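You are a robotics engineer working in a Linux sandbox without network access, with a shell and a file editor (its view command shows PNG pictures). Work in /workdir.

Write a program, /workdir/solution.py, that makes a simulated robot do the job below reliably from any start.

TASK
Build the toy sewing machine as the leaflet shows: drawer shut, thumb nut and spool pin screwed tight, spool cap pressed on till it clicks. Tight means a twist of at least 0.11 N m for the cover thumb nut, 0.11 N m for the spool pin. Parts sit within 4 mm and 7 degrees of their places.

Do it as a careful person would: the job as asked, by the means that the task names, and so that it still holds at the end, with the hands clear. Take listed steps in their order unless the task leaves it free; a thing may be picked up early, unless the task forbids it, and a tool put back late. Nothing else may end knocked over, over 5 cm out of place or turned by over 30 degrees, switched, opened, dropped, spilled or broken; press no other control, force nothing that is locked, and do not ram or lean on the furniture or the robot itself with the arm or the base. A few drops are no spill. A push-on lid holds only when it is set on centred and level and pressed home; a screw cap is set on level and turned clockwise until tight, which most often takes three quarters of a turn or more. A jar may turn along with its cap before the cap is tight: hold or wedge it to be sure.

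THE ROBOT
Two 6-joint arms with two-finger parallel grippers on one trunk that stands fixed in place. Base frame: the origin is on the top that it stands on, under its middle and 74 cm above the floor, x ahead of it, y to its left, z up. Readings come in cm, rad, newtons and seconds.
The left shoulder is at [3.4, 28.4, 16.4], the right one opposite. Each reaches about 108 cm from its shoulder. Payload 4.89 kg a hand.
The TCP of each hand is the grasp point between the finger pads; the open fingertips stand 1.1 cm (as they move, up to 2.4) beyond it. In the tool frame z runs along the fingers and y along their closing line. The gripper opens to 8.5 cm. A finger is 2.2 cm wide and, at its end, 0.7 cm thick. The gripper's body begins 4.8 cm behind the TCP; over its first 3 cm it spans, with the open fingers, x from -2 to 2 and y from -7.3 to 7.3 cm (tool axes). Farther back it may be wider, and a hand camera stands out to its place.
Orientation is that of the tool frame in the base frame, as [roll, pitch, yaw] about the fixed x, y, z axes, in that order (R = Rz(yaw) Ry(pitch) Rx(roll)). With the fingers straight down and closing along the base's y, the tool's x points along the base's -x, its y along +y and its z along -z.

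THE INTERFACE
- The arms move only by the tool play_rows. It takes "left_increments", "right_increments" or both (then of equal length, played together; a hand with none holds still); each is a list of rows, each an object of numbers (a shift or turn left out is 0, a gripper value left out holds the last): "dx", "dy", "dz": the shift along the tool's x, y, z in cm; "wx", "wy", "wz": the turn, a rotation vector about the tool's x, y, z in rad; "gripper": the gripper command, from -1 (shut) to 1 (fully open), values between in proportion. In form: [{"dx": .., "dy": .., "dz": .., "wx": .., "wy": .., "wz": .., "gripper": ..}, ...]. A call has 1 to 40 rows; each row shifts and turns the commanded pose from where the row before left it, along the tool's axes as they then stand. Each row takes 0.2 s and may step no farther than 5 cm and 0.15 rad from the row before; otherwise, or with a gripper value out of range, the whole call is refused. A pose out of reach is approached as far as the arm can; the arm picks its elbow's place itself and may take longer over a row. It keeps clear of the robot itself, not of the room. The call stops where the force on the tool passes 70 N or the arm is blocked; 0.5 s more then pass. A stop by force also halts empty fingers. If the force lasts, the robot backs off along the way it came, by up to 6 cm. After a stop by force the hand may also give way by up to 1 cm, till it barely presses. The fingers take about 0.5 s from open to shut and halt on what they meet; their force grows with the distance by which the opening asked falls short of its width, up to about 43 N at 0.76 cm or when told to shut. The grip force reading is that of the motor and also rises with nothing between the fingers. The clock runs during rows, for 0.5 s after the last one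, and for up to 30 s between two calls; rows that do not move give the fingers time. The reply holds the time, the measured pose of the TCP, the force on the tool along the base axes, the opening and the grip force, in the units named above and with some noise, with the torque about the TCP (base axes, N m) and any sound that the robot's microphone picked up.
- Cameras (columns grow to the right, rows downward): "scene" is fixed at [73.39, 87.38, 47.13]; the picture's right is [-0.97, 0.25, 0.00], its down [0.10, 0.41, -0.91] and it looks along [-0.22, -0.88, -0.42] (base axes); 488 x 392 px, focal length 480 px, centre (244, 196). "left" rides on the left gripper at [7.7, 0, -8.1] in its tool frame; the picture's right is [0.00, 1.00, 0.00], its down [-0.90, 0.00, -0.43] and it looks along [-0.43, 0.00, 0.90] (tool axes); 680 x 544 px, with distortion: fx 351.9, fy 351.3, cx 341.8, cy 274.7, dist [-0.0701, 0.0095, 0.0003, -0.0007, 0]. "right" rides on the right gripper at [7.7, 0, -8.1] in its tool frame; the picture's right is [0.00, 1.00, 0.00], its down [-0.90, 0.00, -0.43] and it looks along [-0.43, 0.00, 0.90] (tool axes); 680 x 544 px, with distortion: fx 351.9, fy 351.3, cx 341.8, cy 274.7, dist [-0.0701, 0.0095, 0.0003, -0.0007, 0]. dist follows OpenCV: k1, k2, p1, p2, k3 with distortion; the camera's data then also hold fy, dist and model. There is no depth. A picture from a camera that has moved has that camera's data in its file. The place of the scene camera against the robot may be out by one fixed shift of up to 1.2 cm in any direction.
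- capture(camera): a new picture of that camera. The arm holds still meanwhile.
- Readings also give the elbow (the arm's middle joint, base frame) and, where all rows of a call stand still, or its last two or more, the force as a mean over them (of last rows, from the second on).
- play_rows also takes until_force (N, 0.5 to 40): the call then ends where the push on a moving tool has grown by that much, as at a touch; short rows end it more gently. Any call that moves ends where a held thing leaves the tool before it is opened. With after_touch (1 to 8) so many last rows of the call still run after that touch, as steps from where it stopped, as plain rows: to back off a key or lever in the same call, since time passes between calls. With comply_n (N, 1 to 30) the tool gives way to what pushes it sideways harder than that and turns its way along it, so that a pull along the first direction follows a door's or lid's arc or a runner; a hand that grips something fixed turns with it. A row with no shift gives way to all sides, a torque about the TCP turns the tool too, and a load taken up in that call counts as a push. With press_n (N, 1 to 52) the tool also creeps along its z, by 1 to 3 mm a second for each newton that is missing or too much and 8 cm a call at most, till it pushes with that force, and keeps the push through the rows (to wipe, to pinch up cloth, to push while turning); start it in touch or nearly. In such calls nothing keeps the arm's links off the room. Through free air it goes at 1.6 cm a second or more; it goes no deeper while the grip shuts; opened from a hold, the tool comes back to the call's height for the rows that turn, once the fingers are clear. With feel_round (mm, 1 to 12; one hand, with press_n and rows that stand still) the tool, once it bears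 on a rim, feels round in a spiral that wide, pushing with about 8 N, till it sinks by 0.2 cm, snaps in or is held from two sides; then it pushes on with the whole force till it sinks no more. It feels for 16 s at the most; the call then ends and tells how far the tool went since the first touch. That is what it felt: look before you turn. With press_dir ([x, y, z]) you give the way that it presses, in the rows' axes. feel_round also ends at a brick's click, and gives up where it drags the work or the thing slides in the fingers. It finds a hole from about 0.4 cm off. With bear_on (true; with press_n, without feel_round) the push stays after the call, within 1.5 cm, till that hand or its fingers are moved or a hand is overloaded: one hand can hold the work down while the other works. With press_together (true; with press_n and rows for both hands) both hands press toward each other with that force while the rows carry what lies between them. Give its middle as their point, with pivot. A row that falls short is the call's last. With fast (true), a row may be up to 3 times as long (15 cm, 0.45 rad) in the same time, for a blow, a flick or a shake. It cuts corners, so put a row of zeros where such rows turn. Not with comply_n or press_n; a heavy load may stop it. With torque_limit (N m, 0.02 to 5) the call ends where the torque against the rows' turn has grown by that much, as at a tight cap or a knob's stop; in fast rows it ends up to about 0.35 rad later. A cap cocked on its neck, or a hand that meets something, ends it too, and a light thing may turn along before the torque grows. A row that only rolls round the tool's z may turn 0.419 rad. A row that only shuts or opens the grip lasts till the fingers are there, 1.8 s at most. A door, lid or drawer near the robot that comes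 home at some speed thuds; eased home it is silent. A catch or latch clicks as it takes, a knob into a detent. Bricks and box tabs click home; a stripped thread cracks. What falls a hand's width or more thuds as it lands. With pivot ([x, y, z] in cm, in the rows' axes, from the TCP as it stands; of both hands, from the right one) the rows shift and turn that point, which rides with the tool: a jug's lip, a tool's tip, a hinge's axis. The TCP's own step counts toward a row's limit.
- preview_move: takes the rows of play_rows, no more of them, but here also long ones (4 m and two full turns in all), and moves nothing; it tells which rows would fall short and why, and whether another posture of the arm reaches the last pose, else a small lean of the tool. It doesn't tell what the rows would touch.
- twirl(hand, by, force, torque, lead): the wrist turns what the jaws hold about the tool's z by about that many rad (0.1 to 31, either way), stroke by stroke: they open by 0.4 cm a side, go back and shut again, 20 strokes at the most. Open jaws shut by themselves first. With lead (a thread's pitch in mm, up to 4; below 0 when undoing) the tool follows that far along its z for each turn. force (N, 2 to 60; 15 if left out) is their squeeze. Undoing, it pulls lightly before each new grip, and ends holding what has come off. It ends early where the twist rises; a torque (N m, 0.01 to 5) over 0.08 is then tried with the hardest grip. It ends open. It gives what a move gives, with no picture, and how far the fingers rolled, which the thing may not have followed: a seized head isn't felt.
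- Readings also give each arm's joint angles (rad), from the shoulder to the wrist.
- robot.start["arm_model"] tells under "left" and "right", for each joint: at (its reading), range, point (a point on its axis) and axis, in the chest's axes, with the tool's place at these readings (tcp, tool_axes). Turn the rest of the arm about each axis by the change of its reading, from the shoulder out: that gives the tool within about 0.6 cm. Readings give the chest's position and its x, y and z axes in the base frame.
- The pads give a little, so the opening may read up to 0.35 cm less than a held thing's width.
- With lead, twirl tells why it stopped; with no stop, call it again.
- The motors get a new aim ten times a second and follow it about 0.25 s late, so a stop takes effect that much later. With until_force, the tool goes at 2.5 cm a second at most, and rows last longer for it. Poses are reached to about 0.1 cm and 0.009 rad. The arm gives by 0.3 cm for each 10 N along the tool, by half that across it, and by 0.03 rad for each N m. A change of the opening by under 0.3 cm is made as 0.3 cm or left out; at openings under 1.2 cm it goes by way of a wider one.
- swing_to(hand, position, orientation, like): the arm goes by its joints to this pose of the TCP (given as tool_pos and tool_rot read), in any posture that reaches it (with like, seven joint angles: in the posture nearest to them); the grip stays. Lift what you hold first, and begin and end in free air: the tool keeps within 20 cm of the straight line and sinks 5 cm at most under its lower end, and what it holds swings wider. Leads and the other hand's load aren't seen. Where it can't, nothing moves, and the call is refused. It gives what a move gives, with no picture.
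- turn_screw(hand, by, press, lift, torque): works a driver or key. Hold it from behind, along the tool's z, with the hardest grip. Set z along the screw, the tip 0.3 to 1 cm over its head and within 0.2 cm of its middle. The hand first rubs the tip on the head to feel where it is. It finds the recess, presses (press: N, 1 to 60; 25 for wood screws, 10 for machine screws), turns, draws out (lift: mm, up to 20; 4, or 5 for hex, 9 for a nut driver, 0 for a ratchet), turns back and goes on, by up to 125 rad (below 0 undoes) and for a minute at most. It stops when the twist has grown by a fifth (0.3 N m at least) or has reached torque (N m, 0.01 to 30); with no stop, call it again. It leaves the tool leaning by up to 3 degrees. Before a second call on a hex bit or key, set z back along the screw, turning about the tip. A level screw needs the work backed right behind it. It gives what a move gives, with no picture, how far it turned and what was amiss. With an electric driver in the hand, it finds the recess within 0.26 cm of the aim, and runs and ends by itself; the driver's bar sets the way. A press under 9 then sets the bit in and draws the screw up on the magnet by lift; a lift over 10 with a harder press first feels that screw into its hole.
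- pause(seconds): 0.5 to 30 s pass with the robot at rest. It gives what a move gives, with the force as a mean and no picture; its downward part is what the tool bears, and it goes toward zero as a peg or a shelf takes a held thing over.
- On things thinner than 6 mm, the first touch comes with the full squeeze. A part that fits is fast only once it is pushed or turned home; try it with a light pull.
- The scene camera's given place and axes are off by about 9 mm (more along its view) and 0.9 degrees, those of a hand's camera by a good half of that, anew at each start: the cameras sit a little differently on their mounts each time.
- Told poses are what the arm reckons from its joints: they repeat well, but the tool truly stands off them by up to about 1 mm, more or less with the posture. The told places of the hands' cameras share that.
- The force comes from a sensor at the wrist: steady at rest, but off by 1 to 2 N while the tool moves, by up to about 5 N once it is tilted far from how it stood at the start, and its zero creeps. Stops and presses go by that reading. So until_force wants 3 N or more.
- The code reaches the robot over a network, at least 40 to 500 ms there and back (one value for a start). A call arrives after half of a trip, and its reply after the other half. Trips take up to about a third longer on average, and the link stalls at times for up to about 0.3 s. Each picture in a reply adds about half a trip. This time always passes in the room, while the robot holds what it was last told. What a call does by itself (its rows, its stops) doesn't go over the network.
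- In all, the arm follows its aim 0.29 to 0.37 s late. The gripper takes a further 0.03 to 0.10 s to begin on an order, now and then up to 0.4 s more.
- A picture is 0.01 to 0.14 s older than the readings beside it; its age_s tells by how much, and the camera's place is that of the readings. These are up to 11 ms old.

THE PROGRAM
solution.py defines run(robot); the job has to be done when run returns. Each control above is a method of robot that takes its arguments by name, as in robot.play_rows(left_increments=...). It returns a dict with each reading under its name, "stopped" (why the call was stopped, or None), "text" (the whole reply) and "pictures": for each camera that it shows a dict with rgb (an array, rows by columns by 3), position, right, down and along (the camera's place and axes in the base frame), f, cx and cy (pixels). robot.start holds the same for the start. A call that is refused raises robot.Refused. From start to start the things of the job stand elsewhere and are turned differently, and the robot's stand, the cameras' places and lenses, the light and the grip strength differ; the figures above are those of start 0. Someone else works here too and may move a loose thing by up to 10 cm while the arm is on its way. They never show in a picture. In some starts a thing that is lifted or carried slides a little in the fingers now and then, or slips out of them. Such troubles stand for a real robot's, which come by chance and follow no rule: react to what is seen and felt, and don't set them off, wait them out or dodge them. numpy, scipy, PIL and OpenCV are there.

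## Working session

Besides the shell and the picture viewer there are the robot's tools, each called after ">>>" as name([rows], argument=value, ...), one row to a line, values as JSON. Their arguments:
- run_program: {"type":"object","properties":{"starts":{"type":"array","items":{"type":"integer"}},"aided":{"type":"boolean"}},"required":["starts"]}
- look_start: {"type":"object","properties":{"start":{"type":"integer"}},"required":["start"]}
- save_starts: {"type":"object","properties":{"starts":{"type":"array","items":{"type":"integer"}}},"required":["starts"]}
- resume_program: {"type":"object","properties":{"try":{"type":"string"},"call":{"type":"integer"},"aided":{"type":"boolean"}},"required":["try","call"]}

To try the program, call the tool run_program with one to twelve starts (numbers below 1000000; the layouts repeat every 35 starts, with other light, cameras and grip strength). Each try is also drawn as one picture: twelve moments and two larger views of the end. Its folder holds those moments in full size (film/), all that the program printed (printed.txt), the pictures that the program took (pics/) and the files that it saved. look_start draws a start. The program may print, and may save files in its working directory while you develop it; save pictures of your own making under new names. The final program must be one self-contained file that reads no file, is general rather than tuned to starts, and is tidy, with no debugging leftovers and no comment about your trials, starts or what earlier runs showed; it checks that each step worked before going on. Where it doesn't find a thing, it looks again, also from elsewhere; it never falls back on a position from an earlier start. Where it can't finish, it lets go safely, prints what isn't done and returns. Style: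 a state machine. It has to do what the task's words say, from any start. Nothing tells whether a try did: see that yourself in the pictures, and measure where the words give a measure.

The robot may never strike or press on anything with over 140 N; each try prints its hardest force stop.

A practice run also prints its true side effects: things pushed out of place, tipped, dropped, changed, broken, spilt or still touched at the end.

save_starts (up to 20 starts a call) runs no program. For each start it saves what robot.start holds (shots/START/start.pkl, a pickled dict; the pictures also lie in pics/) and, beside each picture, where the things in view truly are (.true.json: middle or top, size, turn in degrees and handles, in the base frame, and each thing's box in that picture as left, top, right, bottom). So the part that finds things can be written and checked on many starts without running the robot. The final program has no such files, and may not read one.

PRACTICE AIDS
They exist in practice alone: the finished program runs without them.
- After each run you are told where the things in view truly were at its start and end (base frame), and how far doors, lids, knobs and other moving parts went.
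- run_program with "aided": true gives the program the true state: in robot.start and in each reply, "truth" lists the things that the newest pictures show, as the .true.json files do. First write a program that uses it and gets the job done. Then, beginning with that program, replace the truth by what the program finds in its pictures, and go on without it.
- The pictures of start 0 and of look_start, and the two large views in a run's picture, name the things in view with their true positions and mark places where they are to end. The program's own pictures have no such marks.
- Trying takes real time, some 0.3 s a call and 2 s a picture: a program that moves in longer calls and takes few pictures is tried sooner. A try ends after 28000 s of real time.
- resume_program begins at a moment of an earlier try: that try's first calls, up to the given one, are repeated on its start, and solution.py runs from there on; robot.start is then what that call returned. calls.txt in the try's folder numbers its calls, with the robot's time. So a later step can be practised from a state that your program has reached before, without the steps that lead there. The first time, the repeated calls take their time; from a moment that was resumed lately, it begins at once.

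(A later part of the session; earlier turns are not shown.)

```bash
cd /workdir && cat dev/src/60_room.py dev/src/70_grips.py
```

```text
# ------------------------------------------------------------- ways and views

class Trouble(Exception):
    """A step did not go as planned."""


class Lost(Trouble):
    """The part is not where it was thought to be."""


def other(hand):
    return HANDS[1 - HANDS.index(hand)]


def stance(hand, x, y, z, yaw=0.0, lean=0.0):
    """A tool pose given for the left hand; the right hand takes its mirror image."""
    side = 1 if hand == 'left' else -1
    return pose([x, side * y, z], rot(-lean * EY) @ rot(side * yaw * EZ) @ DOWN)


class Room:
    """What stands where, and how the hands get about without touching it."""

    AMPLE = 2.0
    PARKED = (33, 55, 46, 0.6)

    def __init__(self, rig):
        self.rig, self.bodies = rig, {}
        self.loads = {}     # hand: (name, its pose in the tool)

    def without(self, *names):
        """The bodies but the named ones, with each load where its hand now has it."""
        for hand, (name, held) in self.loads.items():
            self.bodies[name].pose = self.rig.tool(hand) @ held
        return [body for name, body in self.bodies.items() if name not in names]

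    def clearance(self, points, margins, bodies, table=0.0):
        """For each set of points, the room that it leaves to the table and the bodies."""
        room = np.minimum((points[..., 2] - margins).min(1) - table, self.AMPLE)
        limit = self.AMPLE + np.max(margins)
        lo, hi = points.min(1) - limit, points.max(1) + limit
        for body in bodies:
            corners = put(body.pose, grid(*zip(body.shape.lo, body.shape.hi)))
            near = ((lo < corners.max(0)) & (hi > corners.min(0))).all(1) & (room > -1)
            if near.any():
                room[near] = np.minimum(room[near], (body.distance(points[near], limit) - margins).min(1))
        return room

    def hand_room(self, tools, gap, bodies, table=0.0, rough=False):
        probes = hand_probes(hand_shape(gap), rough)
        return np.concatenate([self.clearance(put(some, probes[:, :3]), probes[:, 3], bodies, table)
                               for some in np.array_split(tools, 1 + len(tools) * len(probes) // 100000)])

    def balls(self, hand, tools):
        """For tool poses: joint angles, centres and radii of the arm's balls, and the room that it leaves itself."""
        joints, centres, slack = self.rig.arms[hand].posture(tools)
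        extra = hand_balls(self.rig.gap(hand))
        centres, radii = np.hstack([centres, put(tools, extra[:, :3])]), np.r_[Arm.RADII, extra[:, 3]]
        trunk = np.maximum(np.abs(centres[..., 1]) - 7, centres[..., 0] - 5.5) - radii
        radii = radii + Arm.SHUNNED * (np.arange(len(radii)) < 14)
        folded = norm(centres[:, 1:9, None] - centres[:, None, 27:]) - radii[1:9, None] - radii[27:]
        return joints, centres, radii, np.min([15 * slack, folded.min((1, 2)), trunk.min(1)], 0)

    def arm_room(self, hand, tools, bodies, beside=None):
        """The room that the arm leaves to the bodies and to the other arm, and its joint angles.

        Seen from above the forearms may not cross, or neither could get out again.
        """
        joints, centres, radii, room = self.balls(hand, tools)
        room = np.minimum(room, self.clearance(centres[:, :len(Arm.RADII)], Arm.RADII, bodies))
        beside = self.rig.tool(other(hand)) if beside is None else beside
        _, far_centres, far_radii, _ = self.balls(other(hand), beside[None])
        for centre, radius in zip(far_centres[0], far_radii):
            room = np.minimum(room, (norm(centres - centre) - radii).min(1) - radius - 1.5)
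        crossing = norm(centres[:, 14:24, None, :2] - far_centres[0, 14:24, :2]).min((1, 2)) - 4
        return np.minimum(room, crossing), joints

    def way_room(self, hand, tools):
        """The room along a way for the arm, the hand and what it holds."""
        name, held = self.loads.get(hand, (None, None))
        bodies = self.without(name)
        arm, joints = self.arm_room(hand, tools, bodies)
        arm[1:][np.abs(np.diff(joints, axis=0)).max(1) > 0.6] = -9
        rooms = [arm, self.hand_room(tools, self.rig.gap(hand), bodies)]
        if name:
            rooms.append(self.clearance(put(tools @ held, thinned(SHAPES[name].skin, 0.5)), 0.1, bodies))
        return np.array(rooms)

    def detours(self, start, end, low):
        """Lists of corners from start to end, the plainest first.  With low, round things rather than over them."""
        def raised(tool, height):
            return shifted(tool, EZ * max(height - tool[2, 3], 0))

        yield [end]
        for above, aside, share in itertools.product((1.5, 5) * low, (0, 6, -6, 11), (0.75, 0.5, 0.25)):
            height = min(start[2, 3], end[2, 3]) + above
            via = shifted(end, (1 - share) * (start - end)[:3, 3] + aside * EX)
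            via[2, 3] = height
            yield [raised(start, height), via, raised(via, end[2, 3] + above), raised(end, end[2, 3] + above), end]
        top = max(start[2, 3], end[2, 3])
        for height in top + np.array([0, 3, 6, 10, 15, 21, 28]):
            yield [raised(start, height), raised(end, height), end]
        dice = np.random.default_rng(0)
        for scatter in np.linspace(0.2, 0.9, 24):
            first, last = (shifted(tool, dice.uniform(3, 24) * unit(dice.normal(0.5 * EZ - tool[:3, 2], scatter)))
                           for tool in (start, end))
            place = (start[:3, 3] + end[:3, 3]) / 2 * EY + dice.uniform([42, -15, 22], [62, 15, 42])
            yield [first, last, end]
            yield [first, pose(place, start[:3, :3]), pose(place, end[:3, :3]), last, end]

    def route(self, hand, end, least):
        """Corners of a clear way to a tool pose, or None."""
        arm, start = self.rig.arms[hand], self.rig.tool(hand)
        ends = np.array([start, end])
        at_ends = np.hstack([self.way_room(hand, tool[None]) for tool in ends])
        if at_ends[0, 1] < min(0, at_ends[0, 0]):
            return None
        best = least, None
        for corners in self.detours(start, end, hand in self.loads):
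            tools = np.vstack([arm.between(a, b, 1.5) for a, b in itertools.pairwise([start, *corners])])
            away = norm(tools[:, None, :3, 3] - ends[:, :3, 3])
            wanted = np.minimum((at_ends[:, None] - 0.15 + 0.3 * np.maximum(away - 5, 0)).min(-1), 1.3)
            room = self.way_room(hand, tools)
            worst = room[room < wanted].min(initial=self.AMPLE)
            if worst > best[0]:
                best = worst, corners
            if worst == self.AMPLE:
                break
        return best[1]

    def go(self, hand, end, still=2, ask=True):
        """Take a hand to a pose by a clear way.  If need be, ask the other hand to make way."""
        ask = ask and other(hand) not in self.loads
        corners = self.route(hand, end, 1.0 if ask else 0.1)
        if corners is None and ask:
            with contextlib.suppress(Trouble):
                self.make_way(other(hand))
            corners = self.route(hand, end, 0.1)
        if corners is None:
            raise Trouble(f'no clear way for the {hand} hand')
        rows = []
        for a, b in itertools.pairwise([self.rig.aims[hand], *corners]):
            if norm(twist_between(a, b)) > 1e-4:
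                rows += [*self.rig.arms[hand].between(a, b, 2.5 if hand in self.loads else 4.5), b]
        stopped = self.rig.follow(hand, rows, still=still)
        if stopped or norm(twist_between(self.rig.tool(hand), end) * np.repeat([1, 15], 3)) > 1.2:
            raise Trouble(f'the {hand} hand fell short: {stopped}')

    def yielded(self, hand):
        """Where a hand is once it has made way, if it may."""
        return self.rig.tool(hand) if hand in self.loads else stance(hand, *self.PARKED)

    def park(self, hand):
        parked = stance(hand, *self.PARKED)
        if norm(twist_between(self.rig.tool(hand), parked)) > 1:
            self.go(hand, parked, still=0, ask=False)

    def make_way(self, hand):
        """Park a hand, after the other one if that bars its way."""
        try:
            self.park(hand)
        except Trouble:
            self.park(other(hand))
            self.park(hand)

    def shape_hand(self, hand, gap):
        """Set an empty hand's opening, higher up if the fingers have no room for that."""
        if abs(gap - self.rig.gap(hand)) > 0.1:
            tools = shifted(self.rig.tool(hand), spread(0, 18, 2)[:, None] * EZ)
            rooms = [self.hand_room(tools, each, self.without()) for each in spread(self.rig.gap(hand), gap, 1.5)]
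            first = np.argmax(np.min(rooms, 0) > 0.6)
            if first:
                self.go(hand, tools[first], still=0)
            self.rig.grip(hand, gap)

    def leaflet_shift(self, goal):
        """The shift along the mat that brings the leaflet's middle as near to a y as its way is clear."""
        leaflet = self.bodies['leaflet']
        side = np.sign(goal - leaflet.centre[1])
        shifts = spread(0, goal - leaflet.centre[1], 0.5)[:, None] * self.bodies['mat'].pose[:3, 1]
        heights = spread(0, LEAFLET.hi[2], 2)
        foot = put(leaflet.pose, grid([0], [side * LEAFLET.hi[1]], heights)) * [1, 1, 0] + EZ
        room = self.clearance(foot + shifts[:, None], np.minimum(heights / 2, 5), self.without('leaflet', 'mat'), -9)
        return shifts[np.argmin(np.r_[room[1:] > 0.6, False])]

    def viewpoints(self, hand, points, eyes, away, rise):
        """Tool poses that show points well and from another side than eyes did, with their worth.

        Away and rise are the spans of the camera's distance and of its angle above the level.
        """
        dice, count, target = np.random.default_rng(len(eyes)), 3000, points.mean(0)
        up, around = dice.uniform(*rise, count), dice.uniform(0, 2 * np.pi, count)
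        side = np.c_[np.cos(up) * np.cos(around), np.cos(up) * np.sin(around), np.sin(up)]
        far = dice.uniform(*away, count)
        lean = np.cross(side, EZ) * dice.uniform(-1.1, 0.2, (count, 1)) + dice.normal(0, 0.15, (count, 3)) * [1, 1, 0]
        axes = rot(lean) @ rot(dice.uniform(-np.pi, np.pi, (count, 1)) * EZ) @ DOWN
        tools = pose(target + side * far[:, None], axes) @ pose(-CAMERA_PLACE)
        local = put(inv(tools @ pose(CAMERA_PLACE, rot(-EY * CAMERA_LEAN))), points)
        high, wide = local[..., 0] / np.abs(local[..., 2]), np.abs(local[..., 1] / local[..., 2])
        framed = (local[..., 2] > 0) & (high < 0.68) & (wide < 0.85) & (high > np.where(wide < 0.3, -0.5, -0.1))
        worth = 2 * framed.mean(1) - 0.5 * dot(lean, lean) - 0.5 * np.log(far / away[0])
        balls = hand_balls(self.rig.gap(hand))
        worth -= 0.15 * np.maximum(5 - (put(tools, balls[:, :3])[..., 2] - balls[:, 3]).min(1), 0)
        if len(eyes):
            worth -= np.max(side @ unit(np.array(eyes) - target).T, 1).clip(0, 1) ** 2
        bodies = self.without()
        pick = np.argsort(-worth)[:1500]
        room, joints = self.arm_room(hand, tools[pick], bodies, self.yielded(other(hand)))
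        turn = np.abs(joints - self.rig.arms[hand].posture(self.rig.tool(hand)[None])[0])
        worth[pick] -= 9 * (room < 1.2) + 0.04 * turn.sum(1) + 0.006 * norm(self.rig.tool(hand)[:3, 3] - target)
        pick = pick[np.argsort(-worth[pick])[:400]]
        worth[pick] -= 9 * (self.hand_room(tools[pick], self.rig.gap(hand), bodies, rough=True) < 1.8)
        pick = pick[np.argsort(-worth[pick])[:100]]
        for gap in (self.rig.gap(hand), 2):
            worth[pick] -= 9 * (self.hand_room(tools[pick], gap, bodies) < 1.5)
        sights = np.repeat(target + side[pick] * far[pick, None], len(points), 0), np.tile(points, (len(pick), 1))
        seen = framed[pick].ravel()
        for body in bodies + [self.rig.body(other(hand))] * (other(hand) in self.loads):
            outside = np.tile(body.distance(points, 1) > 0.1, len(pick))
            seen &= ~(outside & body.shape.hides(*(put(inv(body.pose), p) for p in sights[::-1]), 0.1))
        worth[pick] += 2 * (seen.reshape(len(pick), -1) * 1.0 - framed[pick]).mean(1)
        return [(worth[i], hand, tools[i]) for i in pick[np.argsort(-worth[pick])[:4]] if worth[i] > -3]

    def look(self, points, views=(), hands=HANDS, away=(14, 22), rise=(0.55, 1.2)):
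        """Picture points from another side than the views did.  Gives a list of that view, or of none."""
        eyes = [view.pose[:3, 3] for view in views]
        for spans in ((away, rise), ((away[1], 1.6 * away[1]), (rise[0], 1.5))):
            choices = [choice for hand in hands for choice in self.viewpoints(hand, points, eyes, *spans)]
            for _, hand, tool in sorted(choices, key=lambda choice: -choice[0]):
                with contextlib.suppress(Trouble):
                    self.go(hand, tool)
                    return [self.rig.look(hand)]
                dbg('look: no way', hand)
        return []


# ---------------------------------------------------------------------- grips

STANDOFF, HOVER, LET_GO = 3.0, 1.2, 0.8


@dataclass(eq=False)
class Grip:
    tool: np.ndarray      # the tool's pose in the part's frame
    width: float
    cost: float
    axial: bool           # whether the tool's z runs down the part's own


@functools.lru_cache(None)
def grips(part):
    """The ways in which a hand can hold a part; the firmer, the less they cost."""
    found, palm = [], Shape(PALM)
    for pinch in part.pinches:
        patch = grid(*[spread(a, b, 0.1) for a, b in zip(pinch.lo, pinch.hi)])
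        tip, fingers = finger_tip(pinch.width), hand_probes(hand_shape(pinch.width + LET_GO), True)
        ahead = -EZ if pinch.axis[2] == 0 else -EY
        sides = (1,) if part.round and pinch.axis[2] == 0 else (1, -1)
        asides, depths = (0, -0.45, 0.45), (-0.1, 0.15, 0.38, 0.6, 0.85, 1.3)
        if len(patch) < 25:
            asides, depths = (0, -0.25, 0.25, -0.5, 0.5), (-0.1, 0.03, 0.15, 0.27, 0.42, 0.6, 0.85, 1.3)
        for (rank, aim), side, angle in itertools.product(
                enumerate(pinch.aims or [patch.mean(0)]), sides, np.arange(24) * np.pi / 12):
            axes = np.array([np.cross(side * pinch.axis, ahead), side * pinch.axis, ahead]).T @ rot(angle * EY)
            for aside, deep in itertools.product(asides, depths):
                tool = pose(aim, axes) @ pose((aside, 0, deep - tip))
                touch = put(inv(tool), patch)[:, [0, 2]] - [0, tip]
                touch = touch[(np.abs(touch - [0, -1.85]) < [1.05, 1.8]).all(1)]
                if len(touch) < 5 or (part.shape.distance(put(tool, fingers[:, :3])) - fingers[:, 3]).min() < 0.12:
                    continue
                if palm.distance(put(inv(tool), part.shape.skin[::2])).min() < 0.35:
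                    continue
                across, along = np.abs(touch.mean(0))
                cost = 0.2 / norm(touch.std(0)) + 0.2 / along + 0.4 * across + max(along - 1.3, 0)
                found.append(Grip(tool, pinch.width, cost + 0.25 * rank + pinch.cost, angle == aside == pinch.cost == 0))
    return found


def backed(tools, by):
    return tools @ pose(-by * EZ)


@dataclass
class Plan:
    hand: str
    grip: Grip
    opening: float
    start: np.ndarray     # the part's pose where it is taken
    end: np.ndarray       # and where it is let go
    path: np.ndarray      # from there to where it hovers before
    final: bool           # whether it goes to its seat
    cost: float


class Planner:
    """Chooses the hand and the grip that take a part to its seat, or else to a better place for a new grip."""

    FIRM = ('mat', 'base', 'holders')

    def __init__(self, room, part, seated, failed, ignored=None):
        self.room, self.part, self.failed = room, part, failed
        self.body, self.others = room.bodies[part.name], room.without(part.name, ignored)
        self.way = room.bodies['base'].pose[:3, :3] @ part.way
        self.short = part.short if part.finish == 'shut' else 0
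        self.firm = [room.bodies[name] for name in (*self.FIRM, *seated)]
        self.loose = [body for body in self.others if body not in self.firm]
        self.kept_free = [] if 'drawer' in seated else [Body(DRAWER_WAY, room.bodies['base'].pose)]

    def plan(self, seat, aside=False):
        """The best next move.  With aside, the part is only to be laid on a free spot."""
        choice = every = grips(self.part)
        for hand, (_, held) in self.room.loads.items():
            axial = abs(held[2, 2]) > 0.99 and norm(held[:2, 3]) < 0.5
            choice = [Grip(inv(held), round(self.room.rig.gap(hand), 1), 0, axial)]
        ends = self.part.variants(shifted(seat, self.short * self.way))
        best = None if aside else self.search(list(filter(self.seats, choice)), ends)
        if best and best.cost < 4.5:
            return best
        some = [grip for i, grip in enumerate(every) if grip.axial or i * 0.618034 % 1 * len(every) < 700]
        holding = np.array([grip.cost for grip in some])
        ahead = np.where(list(map(self.seats, some)), 1.4 * holding + self.rough_costs(some, ends).min(2), np.inf)
        for rests in filter(len, self.rests(seat)):
            onward = np.zeros(len(rests))
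            if not aside:
                there = self.rough_costs(some, rests)
                onward = np.minimum((there + ahead[..., None]).min((0, 1)), 12) + 0.7 * (1 + len(self.failed))
                ahead = np.minimum(ahead, holding + (there + onward).min(2))
            move = self.search(choice, rests, onward)
            if move and not (best and best.cost < move.cost):
                best = move
            if best and best.cost < (3 if aside else 7.5):
                break
        return best

    def seats(self, grip):
        """Whether a grip will do for the last move."""
        return grip.axial or self.part.finish != 'screw'

    def rests(self, seat):
        """Sets of poses on free spots of the mat: the right way up, a quarter turn from it, and as the part lies."""
        shape, mat = self.part.shape, self.room.bodies['mat']
        around = [body for body in self.others if body is not mat] + self.kept_free
        spots = put(mat.pose, grid(spread(-11, 11, 1), spread(-34, 34, 1), [1.5]))
        free = np.min([body.distance(spots, 9) for body in around], 0)
        worth, places = free - 0.06 * norm(spots - self.body.centre) - 0.15 * np.abs(spots[:, 0] - 52), []
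        for _ in range(4):
            places.append(spots[np.argmax(worth)])
            worth[norm(spots - places[-1]) < 7] = -np.inf
        squat = shape.size[2] < 1.2 * shape.size[0] and self.part.round and seat[2, 2] > 0.9
        for axes in (rot([0 * EX] + [0.35 * EX, -0.35 * EX] * bool(squat)) @ self.part.seat[:3, :3],
                     rot(np.array([EX, -EX, EY, -EY]) * np.pi / 2) @ self.part.seat[:3, :3],
                     settled(shape, self.part.variants(self.body.pose)[0], [mat])[:3, :3]):
            axes = (SPINS[::2, None, :3, :3] @ axes).reshape(-1, 3, 3)
            poses = pose(np.array(places)[:, None], axes).reshape(-1, 4, 4) @ pose(-shape.centre)
            poses[:, 2, 3] += MAT.hi[2] - put(poses, shape.skin)[..., 2].min(1)
            points = put(poses, shape.skin[::4])
            on_tip = self.part.plugged & (poses[:, 2, 2] > 0.5)
            yield poses[(self.room.clearance(points, 0, around) > 0.8) & (ground(mat, points) > 0).all(1) & ~on_tip]

    def arm_costs(self, tools, slack=0.0):
        """For each hand, the cost of its arm's posture at tool poses."""
        costs = []
        for hand in HANDS:
            room, joints = self.room.arm_room(hand, tools, self.others, self.room.yielded(other(hand)))
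            strain = (np.abs(joints - [0, 0.2, 1.7, 1.57, 1.57, 0]) / [1.9, 1.5, 1.5, 1.9, 1.5, 4.4]) ** 4
            costs.append(np.where(room > 0.3 - slack, strain.sum(1) + 0.3 * (Room.AMPLE - room) ** 2, np.inf))
        return np.array(costs)

    def hand_costs(self, tools, width, rough=False):
        """The cost of the hand's leaning and of its coming near other things as it opens or shuts."""
        firm = np.minimum(*[self.room.hand_room(tools, width + by, self.firm, 0, rough) for by in (0, LET_GO)])
        lean = np.arccos(np.clip(-tools[:, 2, 2], -1, 1))
        costs = np.where(firm > 0.11, 0.012 / np.maximum(firm, 0.1) ** 2, np.inf)
        some = np.isfinite(costs)
        if some.any():
            loose = self.room.hand_room(tools[some], width + LET_GO, self.loose, -9, rough)
            costs[some] += np.where(loose > 0.05, 0.25 / np.maximum(loose, 0.05) - 0.125, np.inf)
        return costs + lean ** 2 + 0.3 * lean ** 4 + 2 * tools[:, 2, 1] ** 2

    def rough_costs(self, choice, frames):
        """For each hand, grip and pose of the part, about the least that holding it there may cost."""
        tools = frames @ np.array([grip.tool for grip in choice])[:, None]
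        costs = np.full((2, *tools.shape[:2]), np.inf)
        some = tools[..., 2, 2] < 0.03
        if some.any():
            _, first, alike = np.unique(np.round(tools[some][:, :3, :2].reshape(-1, 6) * 30), True, True, axis=0)
            costs[:, some] = self.arm_costs(tools[some][first], 0.3)[:, alike.ravel()]
        widths = np.array([grip.width for grip in choice])[:, None]
        for width in np.unique(widths):
            some = np.isfinite(costs).any(0) & (widths == width)
            if some.any():
                costs[:, some] += self.hand_costs(tools[some], width, rough=True)
        return costs

    def true_costs(self, grip, frames, rough, path, onward=0.0):
        """For each hand, the least cost of holding the part at one of these poses, and that pose."""
        which = np.unique([i for row in rough for i in np.argsort(row)[:48] if np.isfinite(row[i])])
        frames, onward = frames[which], np.broadcast_to(onward, len(frames))[which]
        tools = frames @ grip.tool
        costs = self.hand_costs(tools, grip.width) + 0.3 * (norm(unit(path)[:2]) - tools[:, :2, 0] @ unit(path)[:2])
        costs += onward + 5 * (1 - np.abs(frames[:, 2, :3]).max(1))
        for plan in self.failed:
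            costs += 0.6 * (np.trace(inv(plan.start @ plan.grip.tool) @ tools, axis1=1, axis2=2) > 3.7)
        along = np.vstack([tools, backed(tools, STANDOFF / 2), backed(tools, STANDOFF), shifted(tools, path)])
        clear = self.room.hand_room(along[len(tools):], grip.width + LET_GO, self.others).reshape(3, -1).min(0)
        costs = np.where(clear > 0.1, costs, np.inf) + self.arm_costs(along).reshape(2, 4, -1).max(1)
        return costs.min(1), frames[costs.argmin(1)]

    def search(self, choice, ends, onward=0.0):
        """The best move to one of the ends: to the seat, or to rests with the cost of going on from each."""
        starts, final = self.part.variants(self.body.pose), np.isscalar(onward)
        path = self.way * (self.part.depth - self.short + HOVER) if final else EZ * HOVER
        if not (choice and len(ends)):
            return None
        held = np.where([hand in self.room.loads for hand in HANDS], 0, np.inf)
        taking = held[:, None, None] if self.room.loads else self.rough_costs(choice, starts)
        possible = np.isfinite(taking).any((0, 2))
        if not possible.any():
            return None
        choice, taking = list(itertools.compress(choice, possible)), taking[:, possible]
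        leaving = self.rough_costs(choice, ends) + onward
        holding = np.array([grip.cost * (1 + 0.4 * final) for grip in choice])
        bounds, best = holding + (taking.min(2) + leaving.min(2)).min(0), None
        for count, i in enumerate(np.argsort(bounds)[:700]):
            if not bounds[i] + 0.02 * count < (best.cost if best else np.inf):
                break
            take, start = ((held, [self.body.pose] * 2) if self.room.loads
                           else self.true_costs(choice[i], starts, taking[:, i], EZ * STANDOFF))
            if np.isinf(take).all():
                continue
            leave, end = self.true_costs(choice[i], ends, leaving[:, i], path, onward)
            for hand, cost, *poses in zip(HANDS, holding[i] + take + leave, start, end):
                if cost < (best.cost if best else np.inf):
                    best = Plan(hand, choice[i], 0, *poses, path, final, cost)
        if best:
            best.opening = self.widest(best)
        return best

    def widest(self, plan):
        """The widest opening of some that leaves the hand room on its way in."""
        tools = backed(plan.start @ plan.grip.tool, np.linspace(0, STANDOFF, 4)[:, None])
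        gaps = np.minimum(plan.grip.width + np.array([2.0, 1.4, LET_GO]), OPEN)
        rooms = np.array([[self.room.hand_room(tools, gap, bodies, table).min()
                           for bodies, table in ((self.firm, 0), (self.loose, -9))] for gap in gaps])
        return gaps[np.argmax((rooms >= np.minimum(rooms[-1] - 0.02, 0.5)).all(1))]


def touches(room, hands, points, push, stroke, names, besides=(), costs=0.0):
    """Poses from which shut fingertips can push on one of the points, the best first, as (hand, pose).

    All along the stroke the hand has to clear all but the named bodies, and the other hand at each of besides.
    """
    bodies = room.without(*names)
    leans = grid(*[[0, -0.2, 0.2, -0.45, 0.45]] * 2, [0])
    axes = (room.bodies['base'].pose[:3, :3] @ rot(leans)[:, None] @ SPINS[::6, :3, :3] @ DOWN).reshape(-1, 3, 3)
    tips = put(pose(axes=axes), grid([-1.1, 1.1], [-0.75, 0.75], finger_tip(0) - np.array([0, 1.0])))
    middle = tips.mean(1)
    front = middle + push * ((tips - middle[:, None]) @ push).max(1)[:, None]
    tools = pose(points[:, None] - front, axes).reshape(-1, 4, 4)
    along = np.vstack([shifted(tools, by * push) for by in (-HOVER, stroke)])
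    free = room.hand_room(along, 0, bodies).reshape(2, -1).min(0)
    probes = hand_probes(hand_shape(0), False)
    probes = probes[probes[:, 2] < finger_tip(0) - 3.6]
    free = np.minimum(free, room.clearance(put(tools, probes[:, :3]), probes[:, 3], [room.bodies[n] for n in names]))
    worth = 2 * np.minimum(free, 0.9) - np.arccos(np.minimum(-tools[:, 2, 2], 1)) - 9 * (free < 0.12)
    worth -= np.repeat(costs * np.ones(len(points)), len(axes))
    found = []
    for hand in hands:
        rooms, joints = room.arm_room(hand, along[:len(tools)], room.without(), room.yielded(other(hand)))
        for beside in besides or [room.yielded(other(hand))]:
            rooms = np.minimum(rooms, room.arm_room(hand, along, bodies, beside)[0].reshape(2, -1).min(0))
        total = worth + 0.5 * rooms - 9 * (rooms < 0.3) - 0.1 * np.abs(joints[:, 5])
        for _ in range(8):
            best = np.argmax(total)
            found += [(total[best], hand, along[best])] * bool(total[best] > -3)
            total -= 0.3 * (norm(tools[:, :3, 3] - tools[best, :3, 3]) < 3) + 9 * (np.arange(len(tools)) == best)
    return [choice[1:] for choice in sorted(found, key=lambda choice: -choice[0])]
```

```bash
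cd /workdir && sed -n 1,370p dev/src/80_job.py
```

```text
# -------------------------------------------------------------------- the job

class Job:
    """The state machine.  Each state is a method that returns the next one."""

    SURVEY = [(52, 31, 30, -1.57, 0), (46, 6, 30, -0.5, 0), (42, 31, 30, 0.3, 0), (50, 31, 30, 1.57, 0),
              (62, 29, 30, 2.6, 0), (60, 7, 30, 2.55, 0), (47, 26, 33, 2.9, -0.3)]
    MOST_TRIES = 14
    TIGHT = 0.16    # N m

    def __init__(self, robot):
        self.rig = Rig(robot)
        self.room = Room(self.rig)
        self.bodies = self.room.bodies
        self.seated, self.fastened = [], set()
        self.part = self.plan = None
        self.holder = None          # the hand that holds the base down
        self.leaflet_y = None       # where the leaflet stood at first
        self.aside = False          # whether the part is only to get out of another's way
        self.failed, self.tries, self.lost = [], 0, False
        self.doubted, self.strays = set(), []
        self.to_review = ['knob', 'drawer']
        self.overviews = itertools.count()

    def run(self, state=None):
        state = state or self.survey
        while state:
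            dbg_state(self, state)
            try:
                state = state()
            except (Trouble, self.rig.robot.Refused) as trouble:
                print(f'{self.part.name if self.part else "table"}: {trouble}')
                dbg('TROUBLE', trouble)
                self.tries += 1
                self.lost = isinstance(trouble, Lost)
                state = self.recover if self.tries < self.MOST_TRIES else self.finish

    # ---- helpers

    @property
    def body(self):
        return self.bodies[self.part.name]

    @property
    def machine(self):
        return [self.bodies[name] for name in ('base', *self.seated)]

    @property
    def way(self):
        return self.bodies['base'].pose[:3, :3] @ self.part.way

    @property
    def others(self):
        return self.room.without(self.part.name)

    @property
    def neighbours(self):
        """The other parts that are still loose."""
        return [part for name, part in PARTS.items()
                if name in self.bodies and name not in self.seated and part is not self.part]

    def seat(self):
        """Where the part belongs, as its host now stands."""
        frame = self.bodies[self.part.host].pose
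        if self.part.host in PARTS:
            frame = frame @ inv(PARTS[self.part.host].seat)
        return self.part.nearest(frame @ self.part.seat, self.body.pose)

    def offset(self):
        """How far the part stands out from its seat, how far aside, and how far it is turned."""
        self.room.without()
        seat = self.seat()
        miss = self.body.centre - Body(self.part.shape, seat).centre
        return miss @ self.way, norm(np.cross(miss, self.way)), self.part.apart(seat, self.body.pose)[1]

    def guided(self):
        """Whether the part has entered what leads it to its seat."""
        out, aside, turned = self.offset()
        return -0.4 < out < self.part.depth - 0.3 and aside < 0.35 and turned < 0.12

    def home(self):
        return self.offset()[0] < 0.28

    def fast(self):
        return self.part.finish not in ('screw', 'click') or self.part.name in self.fastened

    def tool_for(self, frame, above=0.0):
        """The tool's pose that puts the held part at a pose, or so far short of it."""
        return shifted(frame, above * self.way) @ inv(self.room.loads[self.plan.hand][1])

    def note_held(self, frame):
        self.room.loads[self.plan.hand] = self.part.name, inv(self.rig.tool(self.plan.hand)) @ frame

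    def holds(self, within=0.4):
        return abs(self.rig.gap(self.plan.hand) - self.plan.grip.width) < within

    def overview(self):
        """Views of the whole table, from other places each time."""
        views, turn = [], next(self.overviews) % 3
        for hand in HANDS:
            self.room.make_way(hand)
            self.room.shape_hand(hand, OPEN)
        for hand in HANDS:
            for place in np.array(self.SURVEY) - turn * np.array([0, 0, 2, 0.2, 0]):
                with contextlib.suppress(Trouble):
                    self.room.go(hand, stance(hand, *place), still=0)
                    views.append(self.rig.look(hand))
            self.room.park(hand)
        return views

    def find_all(self):
        """Look all over the table for the loose parts, first where they were last seen."""
        search = Search(self.overview(), [name for name in PARTS if name not in self.seated], self.bodies)
        for name in set(search.names) & set(self.bodies):
            search.consider(name, self.bodies[name].pose[None], reach=0.3)
        found = search.scan(*self.bodies['mat'].pose[:3, 3] + [[-33, -60, 0.3], [25, 60, 20]], (4, 8, 16))
        dbg('find_all: not seen', set(search.names) - set(found), 'moved', {n: b.centre for n, b in found.items() if n not in self.bodies or norm(b.centre - self.bodies[n].centre) > 0.7})
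        self.bodies.update(found)

    def study(self, body, count):
        """Close views, from several sides, of what is bare of a body."""
        views, near, points = [], 11 + body.shape.reach / 2, body.skin
        bare = np.min([each.distance(points, 0.2) for each in self.room.without() if each is not body], 0)
        points = thinned(points[bare > bare.max() - 0.08], body.shape.reach / 4)
        for _ in range(count):
            views += self.room.look(points, views, away=(near, near + 8))
        return views

    def look_round(self, place, count):
        """Views from high up of what lies round a place."""
        views, free = [], [hand for hand in HANDS if hand not in self.room.loads]
        for _ in range(count):
            views += self.room.look(place * [1, 1, 0] + 10 * ring(8) + 2 * EZ, views, free, (28, 36), (0.9, 1.3))
        return views

    def track_machine(self, views):
        """Follow the base, which is loose, with all that is on it.  Gives how far it has moved."""
        base, others = self.bodies['base'], self.room.without('base')
        poses, support, _ = refine(BASE, base.pose[None], views, others, give=LEVEL)
        for enough, shifts, turns in ((0.4, [0, -1, 1], [0, -0.1, 0.1]),
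                                      (0.3, spread(-10, 10, 2.5), spread(-0.6, 0.6, 0.2))):
            if support.max() < enough:
                views = views + self.look_round(base.centre, 1)
                guesses = nudged(base.pose, grid(shifts, shifts, [0], [0], [0], turns))
                guesses, support, _ = refine(BASE, guesses, views, others, (24, 18, 12, 8, 5, 3), LEVEL)
                guesses = np.vstack([poses[:1], guesses[np.argsort(-support)[:5]]])
                poses, support, _ = refine(BASE, guesses, views, others, give=LEVEL)
        dbg('machine', support.max(), twist_between(base.pose, poses[np.argmax(support)])[[0, 1, 5]])
        if support.max() < 0.25:
            raise Trouble('the base is not to be seen')
        move, before = poses[np.argmax(support)] @ inv(base.pose), base.skin
        for body in self.machine:
            body.pose = move @ body.pose
        return norm(base.skin - before).max()

    def mind_neighbours(self, views):
        """Note the loose parts that the views should show and do not."""
        for part in self.neighbours:
            body, others = self.bodies[part.name], self.room.without(part.name)
            near = [view for view in views if norm(view.pose[:3, 3] - body.centre) < 32
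                    and view.sees(thinned(body.skin, 0.8), others).mean() > 0.7][-2:]
            if near and part.name not in self.doubted:
                score = best_fit(part, body.pose[None], near, others, reach=0.35, rounds=1)[1]
                dbg('neighbour', part.name, len(near), score)
                if score < 0.13:
                    self.doubted.add(part.name)
                    self.strays.append(part.name)

    def find_near(self, name):
        """Look for a part round the place where it was last seen.  Gives whether it is there."""
        place = self.bodies[name].centre * [1, 1, 0]
        search = Search(self.look_round(place, 4), [name], self.bodies)
        search.consider(name, self.bodies[name].pose[None], rivals=False)
        found = search.scan(place + [-15, -15, 0.3], place + [15, 15, 20], (3, 6))
        dbg('find_near', name, [b.centre for b in found.values()])
        self.bodies.update(found)
        return bool(found)

    def reach_out(self, choices):
        """Take shut fingers to the first of these poses that can be reached.  Gives the hand."""
        for hand, tool in choices:
            with contextlib.suppress(Trouble):
                self.room.shape_hand(hand, 0)
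                self.room.go(hand, tool)
                return hand
        return None

    def point_at(self, points, push, stroke, name, costs=0.0):
        """Set shut fingertips before one of some points on the named body, ready to push.  Gives the hand."""
        hand = self.reach_out(touches(self.room, HANDS, np.reshape(points, (-1, 3)), push, stroke, [name], (), costs))
        if not hand:
            raise Trouble(f'no way to push the {name}')
        return hand

    def track_leaflet(self):
        leaflet, views = self.bodies['leaflet'], []
        for end in (LEAFLET.lo[1], LEAFLET.hi[1]):
            points = put(leaflet.pose, grid([0.15], [end, end / 2], [1, 15, 29]))
            views += self.room.look(points, away=(32, 45), rise=(0.4, 0.8))
        guesses = nudged(leaflet.pose, grid([0, -1, 1], [0, -1.5, 1.5], [0], [0], [0], [0, -0.08, 0.08]))
        poses, support, _ = refine(LEAFLET, guesses, views, self.room.without('leaflet'), (10, 7, 5, 3, 2), LEVEL)
        dbg('leaflet', support.max(), len(views), twist_between(leaflet.pose, poses[np.argmax(support)])[[0, 1, 5]], leaflet.centre)
        if support.max() > 0.25:
            leaflet.pose = poses[np.argmax(support)]

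    def move_leaflet(self, goal):
        """Push the leaflet along by its side edge until its middle is at a y."""
        self.track_leaflet()
        leaflet, shift = self.bodies['leaflet'], self.room.leaflet_shift(goal)
        if norm(shift) > 1:
            edge = put(leaflet.pose, grid([-0.15], [-np.sign(shift[1]) * LEAFLET.hi[1]], spread(6, 20, 2)))
            hand = self.point_at(edge, unit(shift), norm(shift), 'leaflet', 0.2 * np.abs(edge - leaflet.centre)[:, 0])
            start = shifted(self.rig.aims[hand], HOVER * unit(shift))
            self.rig.slide(hand, shifted(start, shift), 0.3, until_force=20)
            dbg('pushed leaflet', hand, start[:3, 2], start[:3, 3], shift, self.rig.force(hand))
            leaflet.pose = shifted(leaflet.pose, (self.rig.tool(hand) - start)[:3, 3] * [1, 1, 0])
            self.rig.slide(hand, shifted(self.rig.tool(hand), -2.5 * unit(shift)), 0.6)
            self.track_leaflet()

    # ---- states: finding

    def survey(self):
        """Find the mat, the base and the parts, and set the cameras right."""
        views, mounts = self.overview(), list(self.rig.mounts.values())
        mat, base = find_mat_and_base(views, mounts)
        if edge_support(BASE, base.pose[None], views)[0][0] < 0.3:
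            raise Trouble('the base is not to be seen')
        self.bodies.update(mat=mat, base=base, holders=Body(HOLDERS, mat.pose), leaflet=find_leaflet(views, mat)[0])
        clutter = find_clutter(views, mat, [self.bodies['leaflet']])
        if clutter:
            self.bodies['clutter'] = clutter
        search = Search(views, list(PARTS), self.bodies)
        for part in PARTS.values():
            if part.home is not None:
                search.consider(part.name, (mat.pose @ part.home)[None], rivals=False, reach=0.3)
        self.bodies.update(search.scan(*mat.pose[:3, 3] + [[-33, -53, 0.3], [25, 53, 13]], (2, 4, 8)))
        dbg('missing', set(PARTS) - set(self.bodies))
        for hand in HANDS:
            close = []
            for _ in range(4):
                close += self.room.look(thinned(base.skin, 2.0), close, [hand], (16, 24))
            views += close
        adjust([([mat, self.bodies['holders']], LEVEL), ([base], LEVEL)], views,
               self.room.without('mat', 'holders', 'base'), (5, 4, 3, 2, 2), mounts)
        dbg('mounts', *mounts, base.pose[:3, 3])
        self.leaflet_y = self.bodies['leaflet'].centre[1]
        return self.find_missing

    def find_missing(self):
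        """A part that has not been seen may be in the way of the others: look again."""
        for _ in range(2):
            if set(PARTS) - set(self.bodies):
                self.find_all()
        return self.next_part

    def next_part(self):
        """Turn to the first part that is not in yet, or to what is in its way."""
        self.part = next((part for name, part in PARTS.items() if name not in self.seated), None)
        self.plan, self.failed, self.aside = None, [], False
        if not self.part:
            return self.review if self.to_review else self.finish
        if norm(self.room.leaflet_shift(0)) > 2.5 and self.tries < 2:
            return self.centre_leaflet
        if self.part.name == 'drawer':
            way = Body(DRAWER_WAY, self.bodies['base'].pose)
            for part in self.neighbours:
                if way.distance(self.bodies[part.name].skin, 1).min() < 0:
                    self.part, self.aside = part, True
                    return self.locate
        return self.square_arm if self.part.name == 'pin' else self.locate

    def centre_leaflet(self):
        """Move the leaflet midway between the shoulders, where neither upper arm meets it."""
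        self.move_leaflet(0)
        if norm(self.room.leaflet_shift(0)) > 2.5:
            self.tries += 1
        return self.next_part

    def locate(self):
        """Look closely at the part where it was last seen."""
        if self.part.name not in self.bodies:
            raise Lost('it is not to be seen')
        views = self.study(self.body, 3)
        if not views:
            raise Trouble('no view of it')
        frame, score = best_fit(self.part, self.body.pose[None], views, self.others, reach=0.35)
        dbg('located', score, *map(float, self.part.apart(frame, self.body.pose)), frame[:3, 3], 'tilt', np.degrees(np.arccos(min(1, frame[2, 2]))))
        if score < 0.2:
            raise Lost('it is not where it was')
        self.body.pose = frame
        if not self.aside and self.guided() and self.home() and self.fast() and self.tries % 3:
            return self.check
        self.mind_neighbours(views)
        return self.find_strays if self.strays else self.choose_grip

    def search(self):
        """The part has moved: look round its last place."""
        return self.locate if self.part.name in self.bodies and self.find_near(self.part.name) else self.resurvey

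    def resurvey(self):
        self.find_all()
        return self.locate

    def find_strays(self):
        """Other parts have moved: find them, so as not to run into them."""
        while self.strays:
            self.find_near(self.strays.pop())
        return self.choose_grip

    # ---- states: moving a part

    def choose_grip(self):
        seat = self.bodies['base'].pose @ self.part.seat if self.aside else self.seat()
        plan = Planner(self.room, self.part, self.seated, self.failed).plan(seat, self.aside)
        if not plan:
            return self.put_back if self.room.loads else self.make_room
        dbg('plan', plan.hand, plan.final, plan.cost, plan.grip.cost, plan.grip.width, plan.opening, *[(f @ plan.grip.tool)[:3, [0, 2]].T.ravel() for f in (plan.start, plan.end)])
        self.plan = plan
        return self.carry if self.room.loads else self.pick

    def make_room(self):
        """There is no way to move the part: lay aside the neighbour that hinders it, or else the nearest."""
        gaps = {part: self.body.distance(self.bodies[part.name].skin, 9).min() for part in self.neighbours}
        near = [part for part in sorted(gaps, key=gaps.get) if gaps[part] < 9]
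        if self.aside or not near:
            raise Trouble('no way to move it')
        hindering = (part for part in near
                     if Planner(self.room, self.part, self.seated, [], part.name).plan(self.seat()))
        self.part, self.aside, self.failed = next(hindering, near[0]), True, []
        self.tries += 1
        return self.locate

    def pick(self):
        rig, plan, hand = self.rig, self.plan, self.plan.hand
        self.failed.append(plan)
        self.room.shape_hand(hand, plan.opening)
        self.room.go(hand, backed(plan.start @ plan.grip.tool, STANDOFF))
        views = [rig.look(hand)]
        support, seen = edge_support(self.part.shape, plan.start[None], views, self.others, blur=2.5)
        dbg('before pick', support, seen, rig.gap(hand))
        if support[0] < 0.2 and seen[0] > 25:
            raise Lost('it has moved')
        self.mind_neighbours(views)
        if self.strays:
            raise Trouble(f'the {self.strays[0]} beside it has moved')
        if (rig.slide(hand, backed(plan.start @ plan.grip.tool, 0.5), 0.3, still=0, until_force=8)
                or rig.slide(hand, plan.start @ plan.grip.tool, 0.2, until_force=8)):
            raise Trouble('the fingers met something')
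        meant, before = inv(plan.grip.tool), inv(rig.tool(hand)) @ plan.start
        rig.grip(hand, 0)
        dbg('gripped', rig.gap(hand), rig.force(hand), rig.reading[f'{hand}_grasp_force'])
        if not self.holds(within=0.2):
            raise Trouble('it is not between the fingers')
        self.room.loads[hand] = self.part.name, nudged(meant, twist_between(meant, before) * [1, 0, 1, 0, 1, 0])
        return self.insert if plan.final and self.guided() and self.tries % 2 else self.lift

    def raise_load(self):
        """Raise the held part, or draw it out if it is in or on something."""
        hand, others, skin = self.plan.hand, self.others, self.body.skin[::2]
        out, aside, turned = (np.inf,) * 3 if self.aside else self.offset()
        if out < self.part.depth and aside < 0.6 and turned < 0.3:
            stopped = (self.rig.slide(hand, self.tool_for(self.seat(), out + 0.3), 0.1, until_force=8)
                       or self.rig.slide(hand, self.tool_for(self.seat(), self.part.depth + HOVER), 0.3, until_force=8))
        else:
            sunk = self.bodies['holders'].distance(skin, 1) < -0.25
            way = self.body.pose[:3, 2] if sunk.mean() > 0.03 and self.part.plugged else EZ
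            lengths = spread(2.5, 15, 0.5)
            room = self.room.clearance(skin + lengths[:, None, None] * way, 0, others)
            length = lengths[np.argmax(room > min(0.9, room.max() - 0.01))]
            stopped = self.rig.slide(hand, shifted(self.rig.aims[hand], way * length), 0.5, still=0, until_force=15)
```

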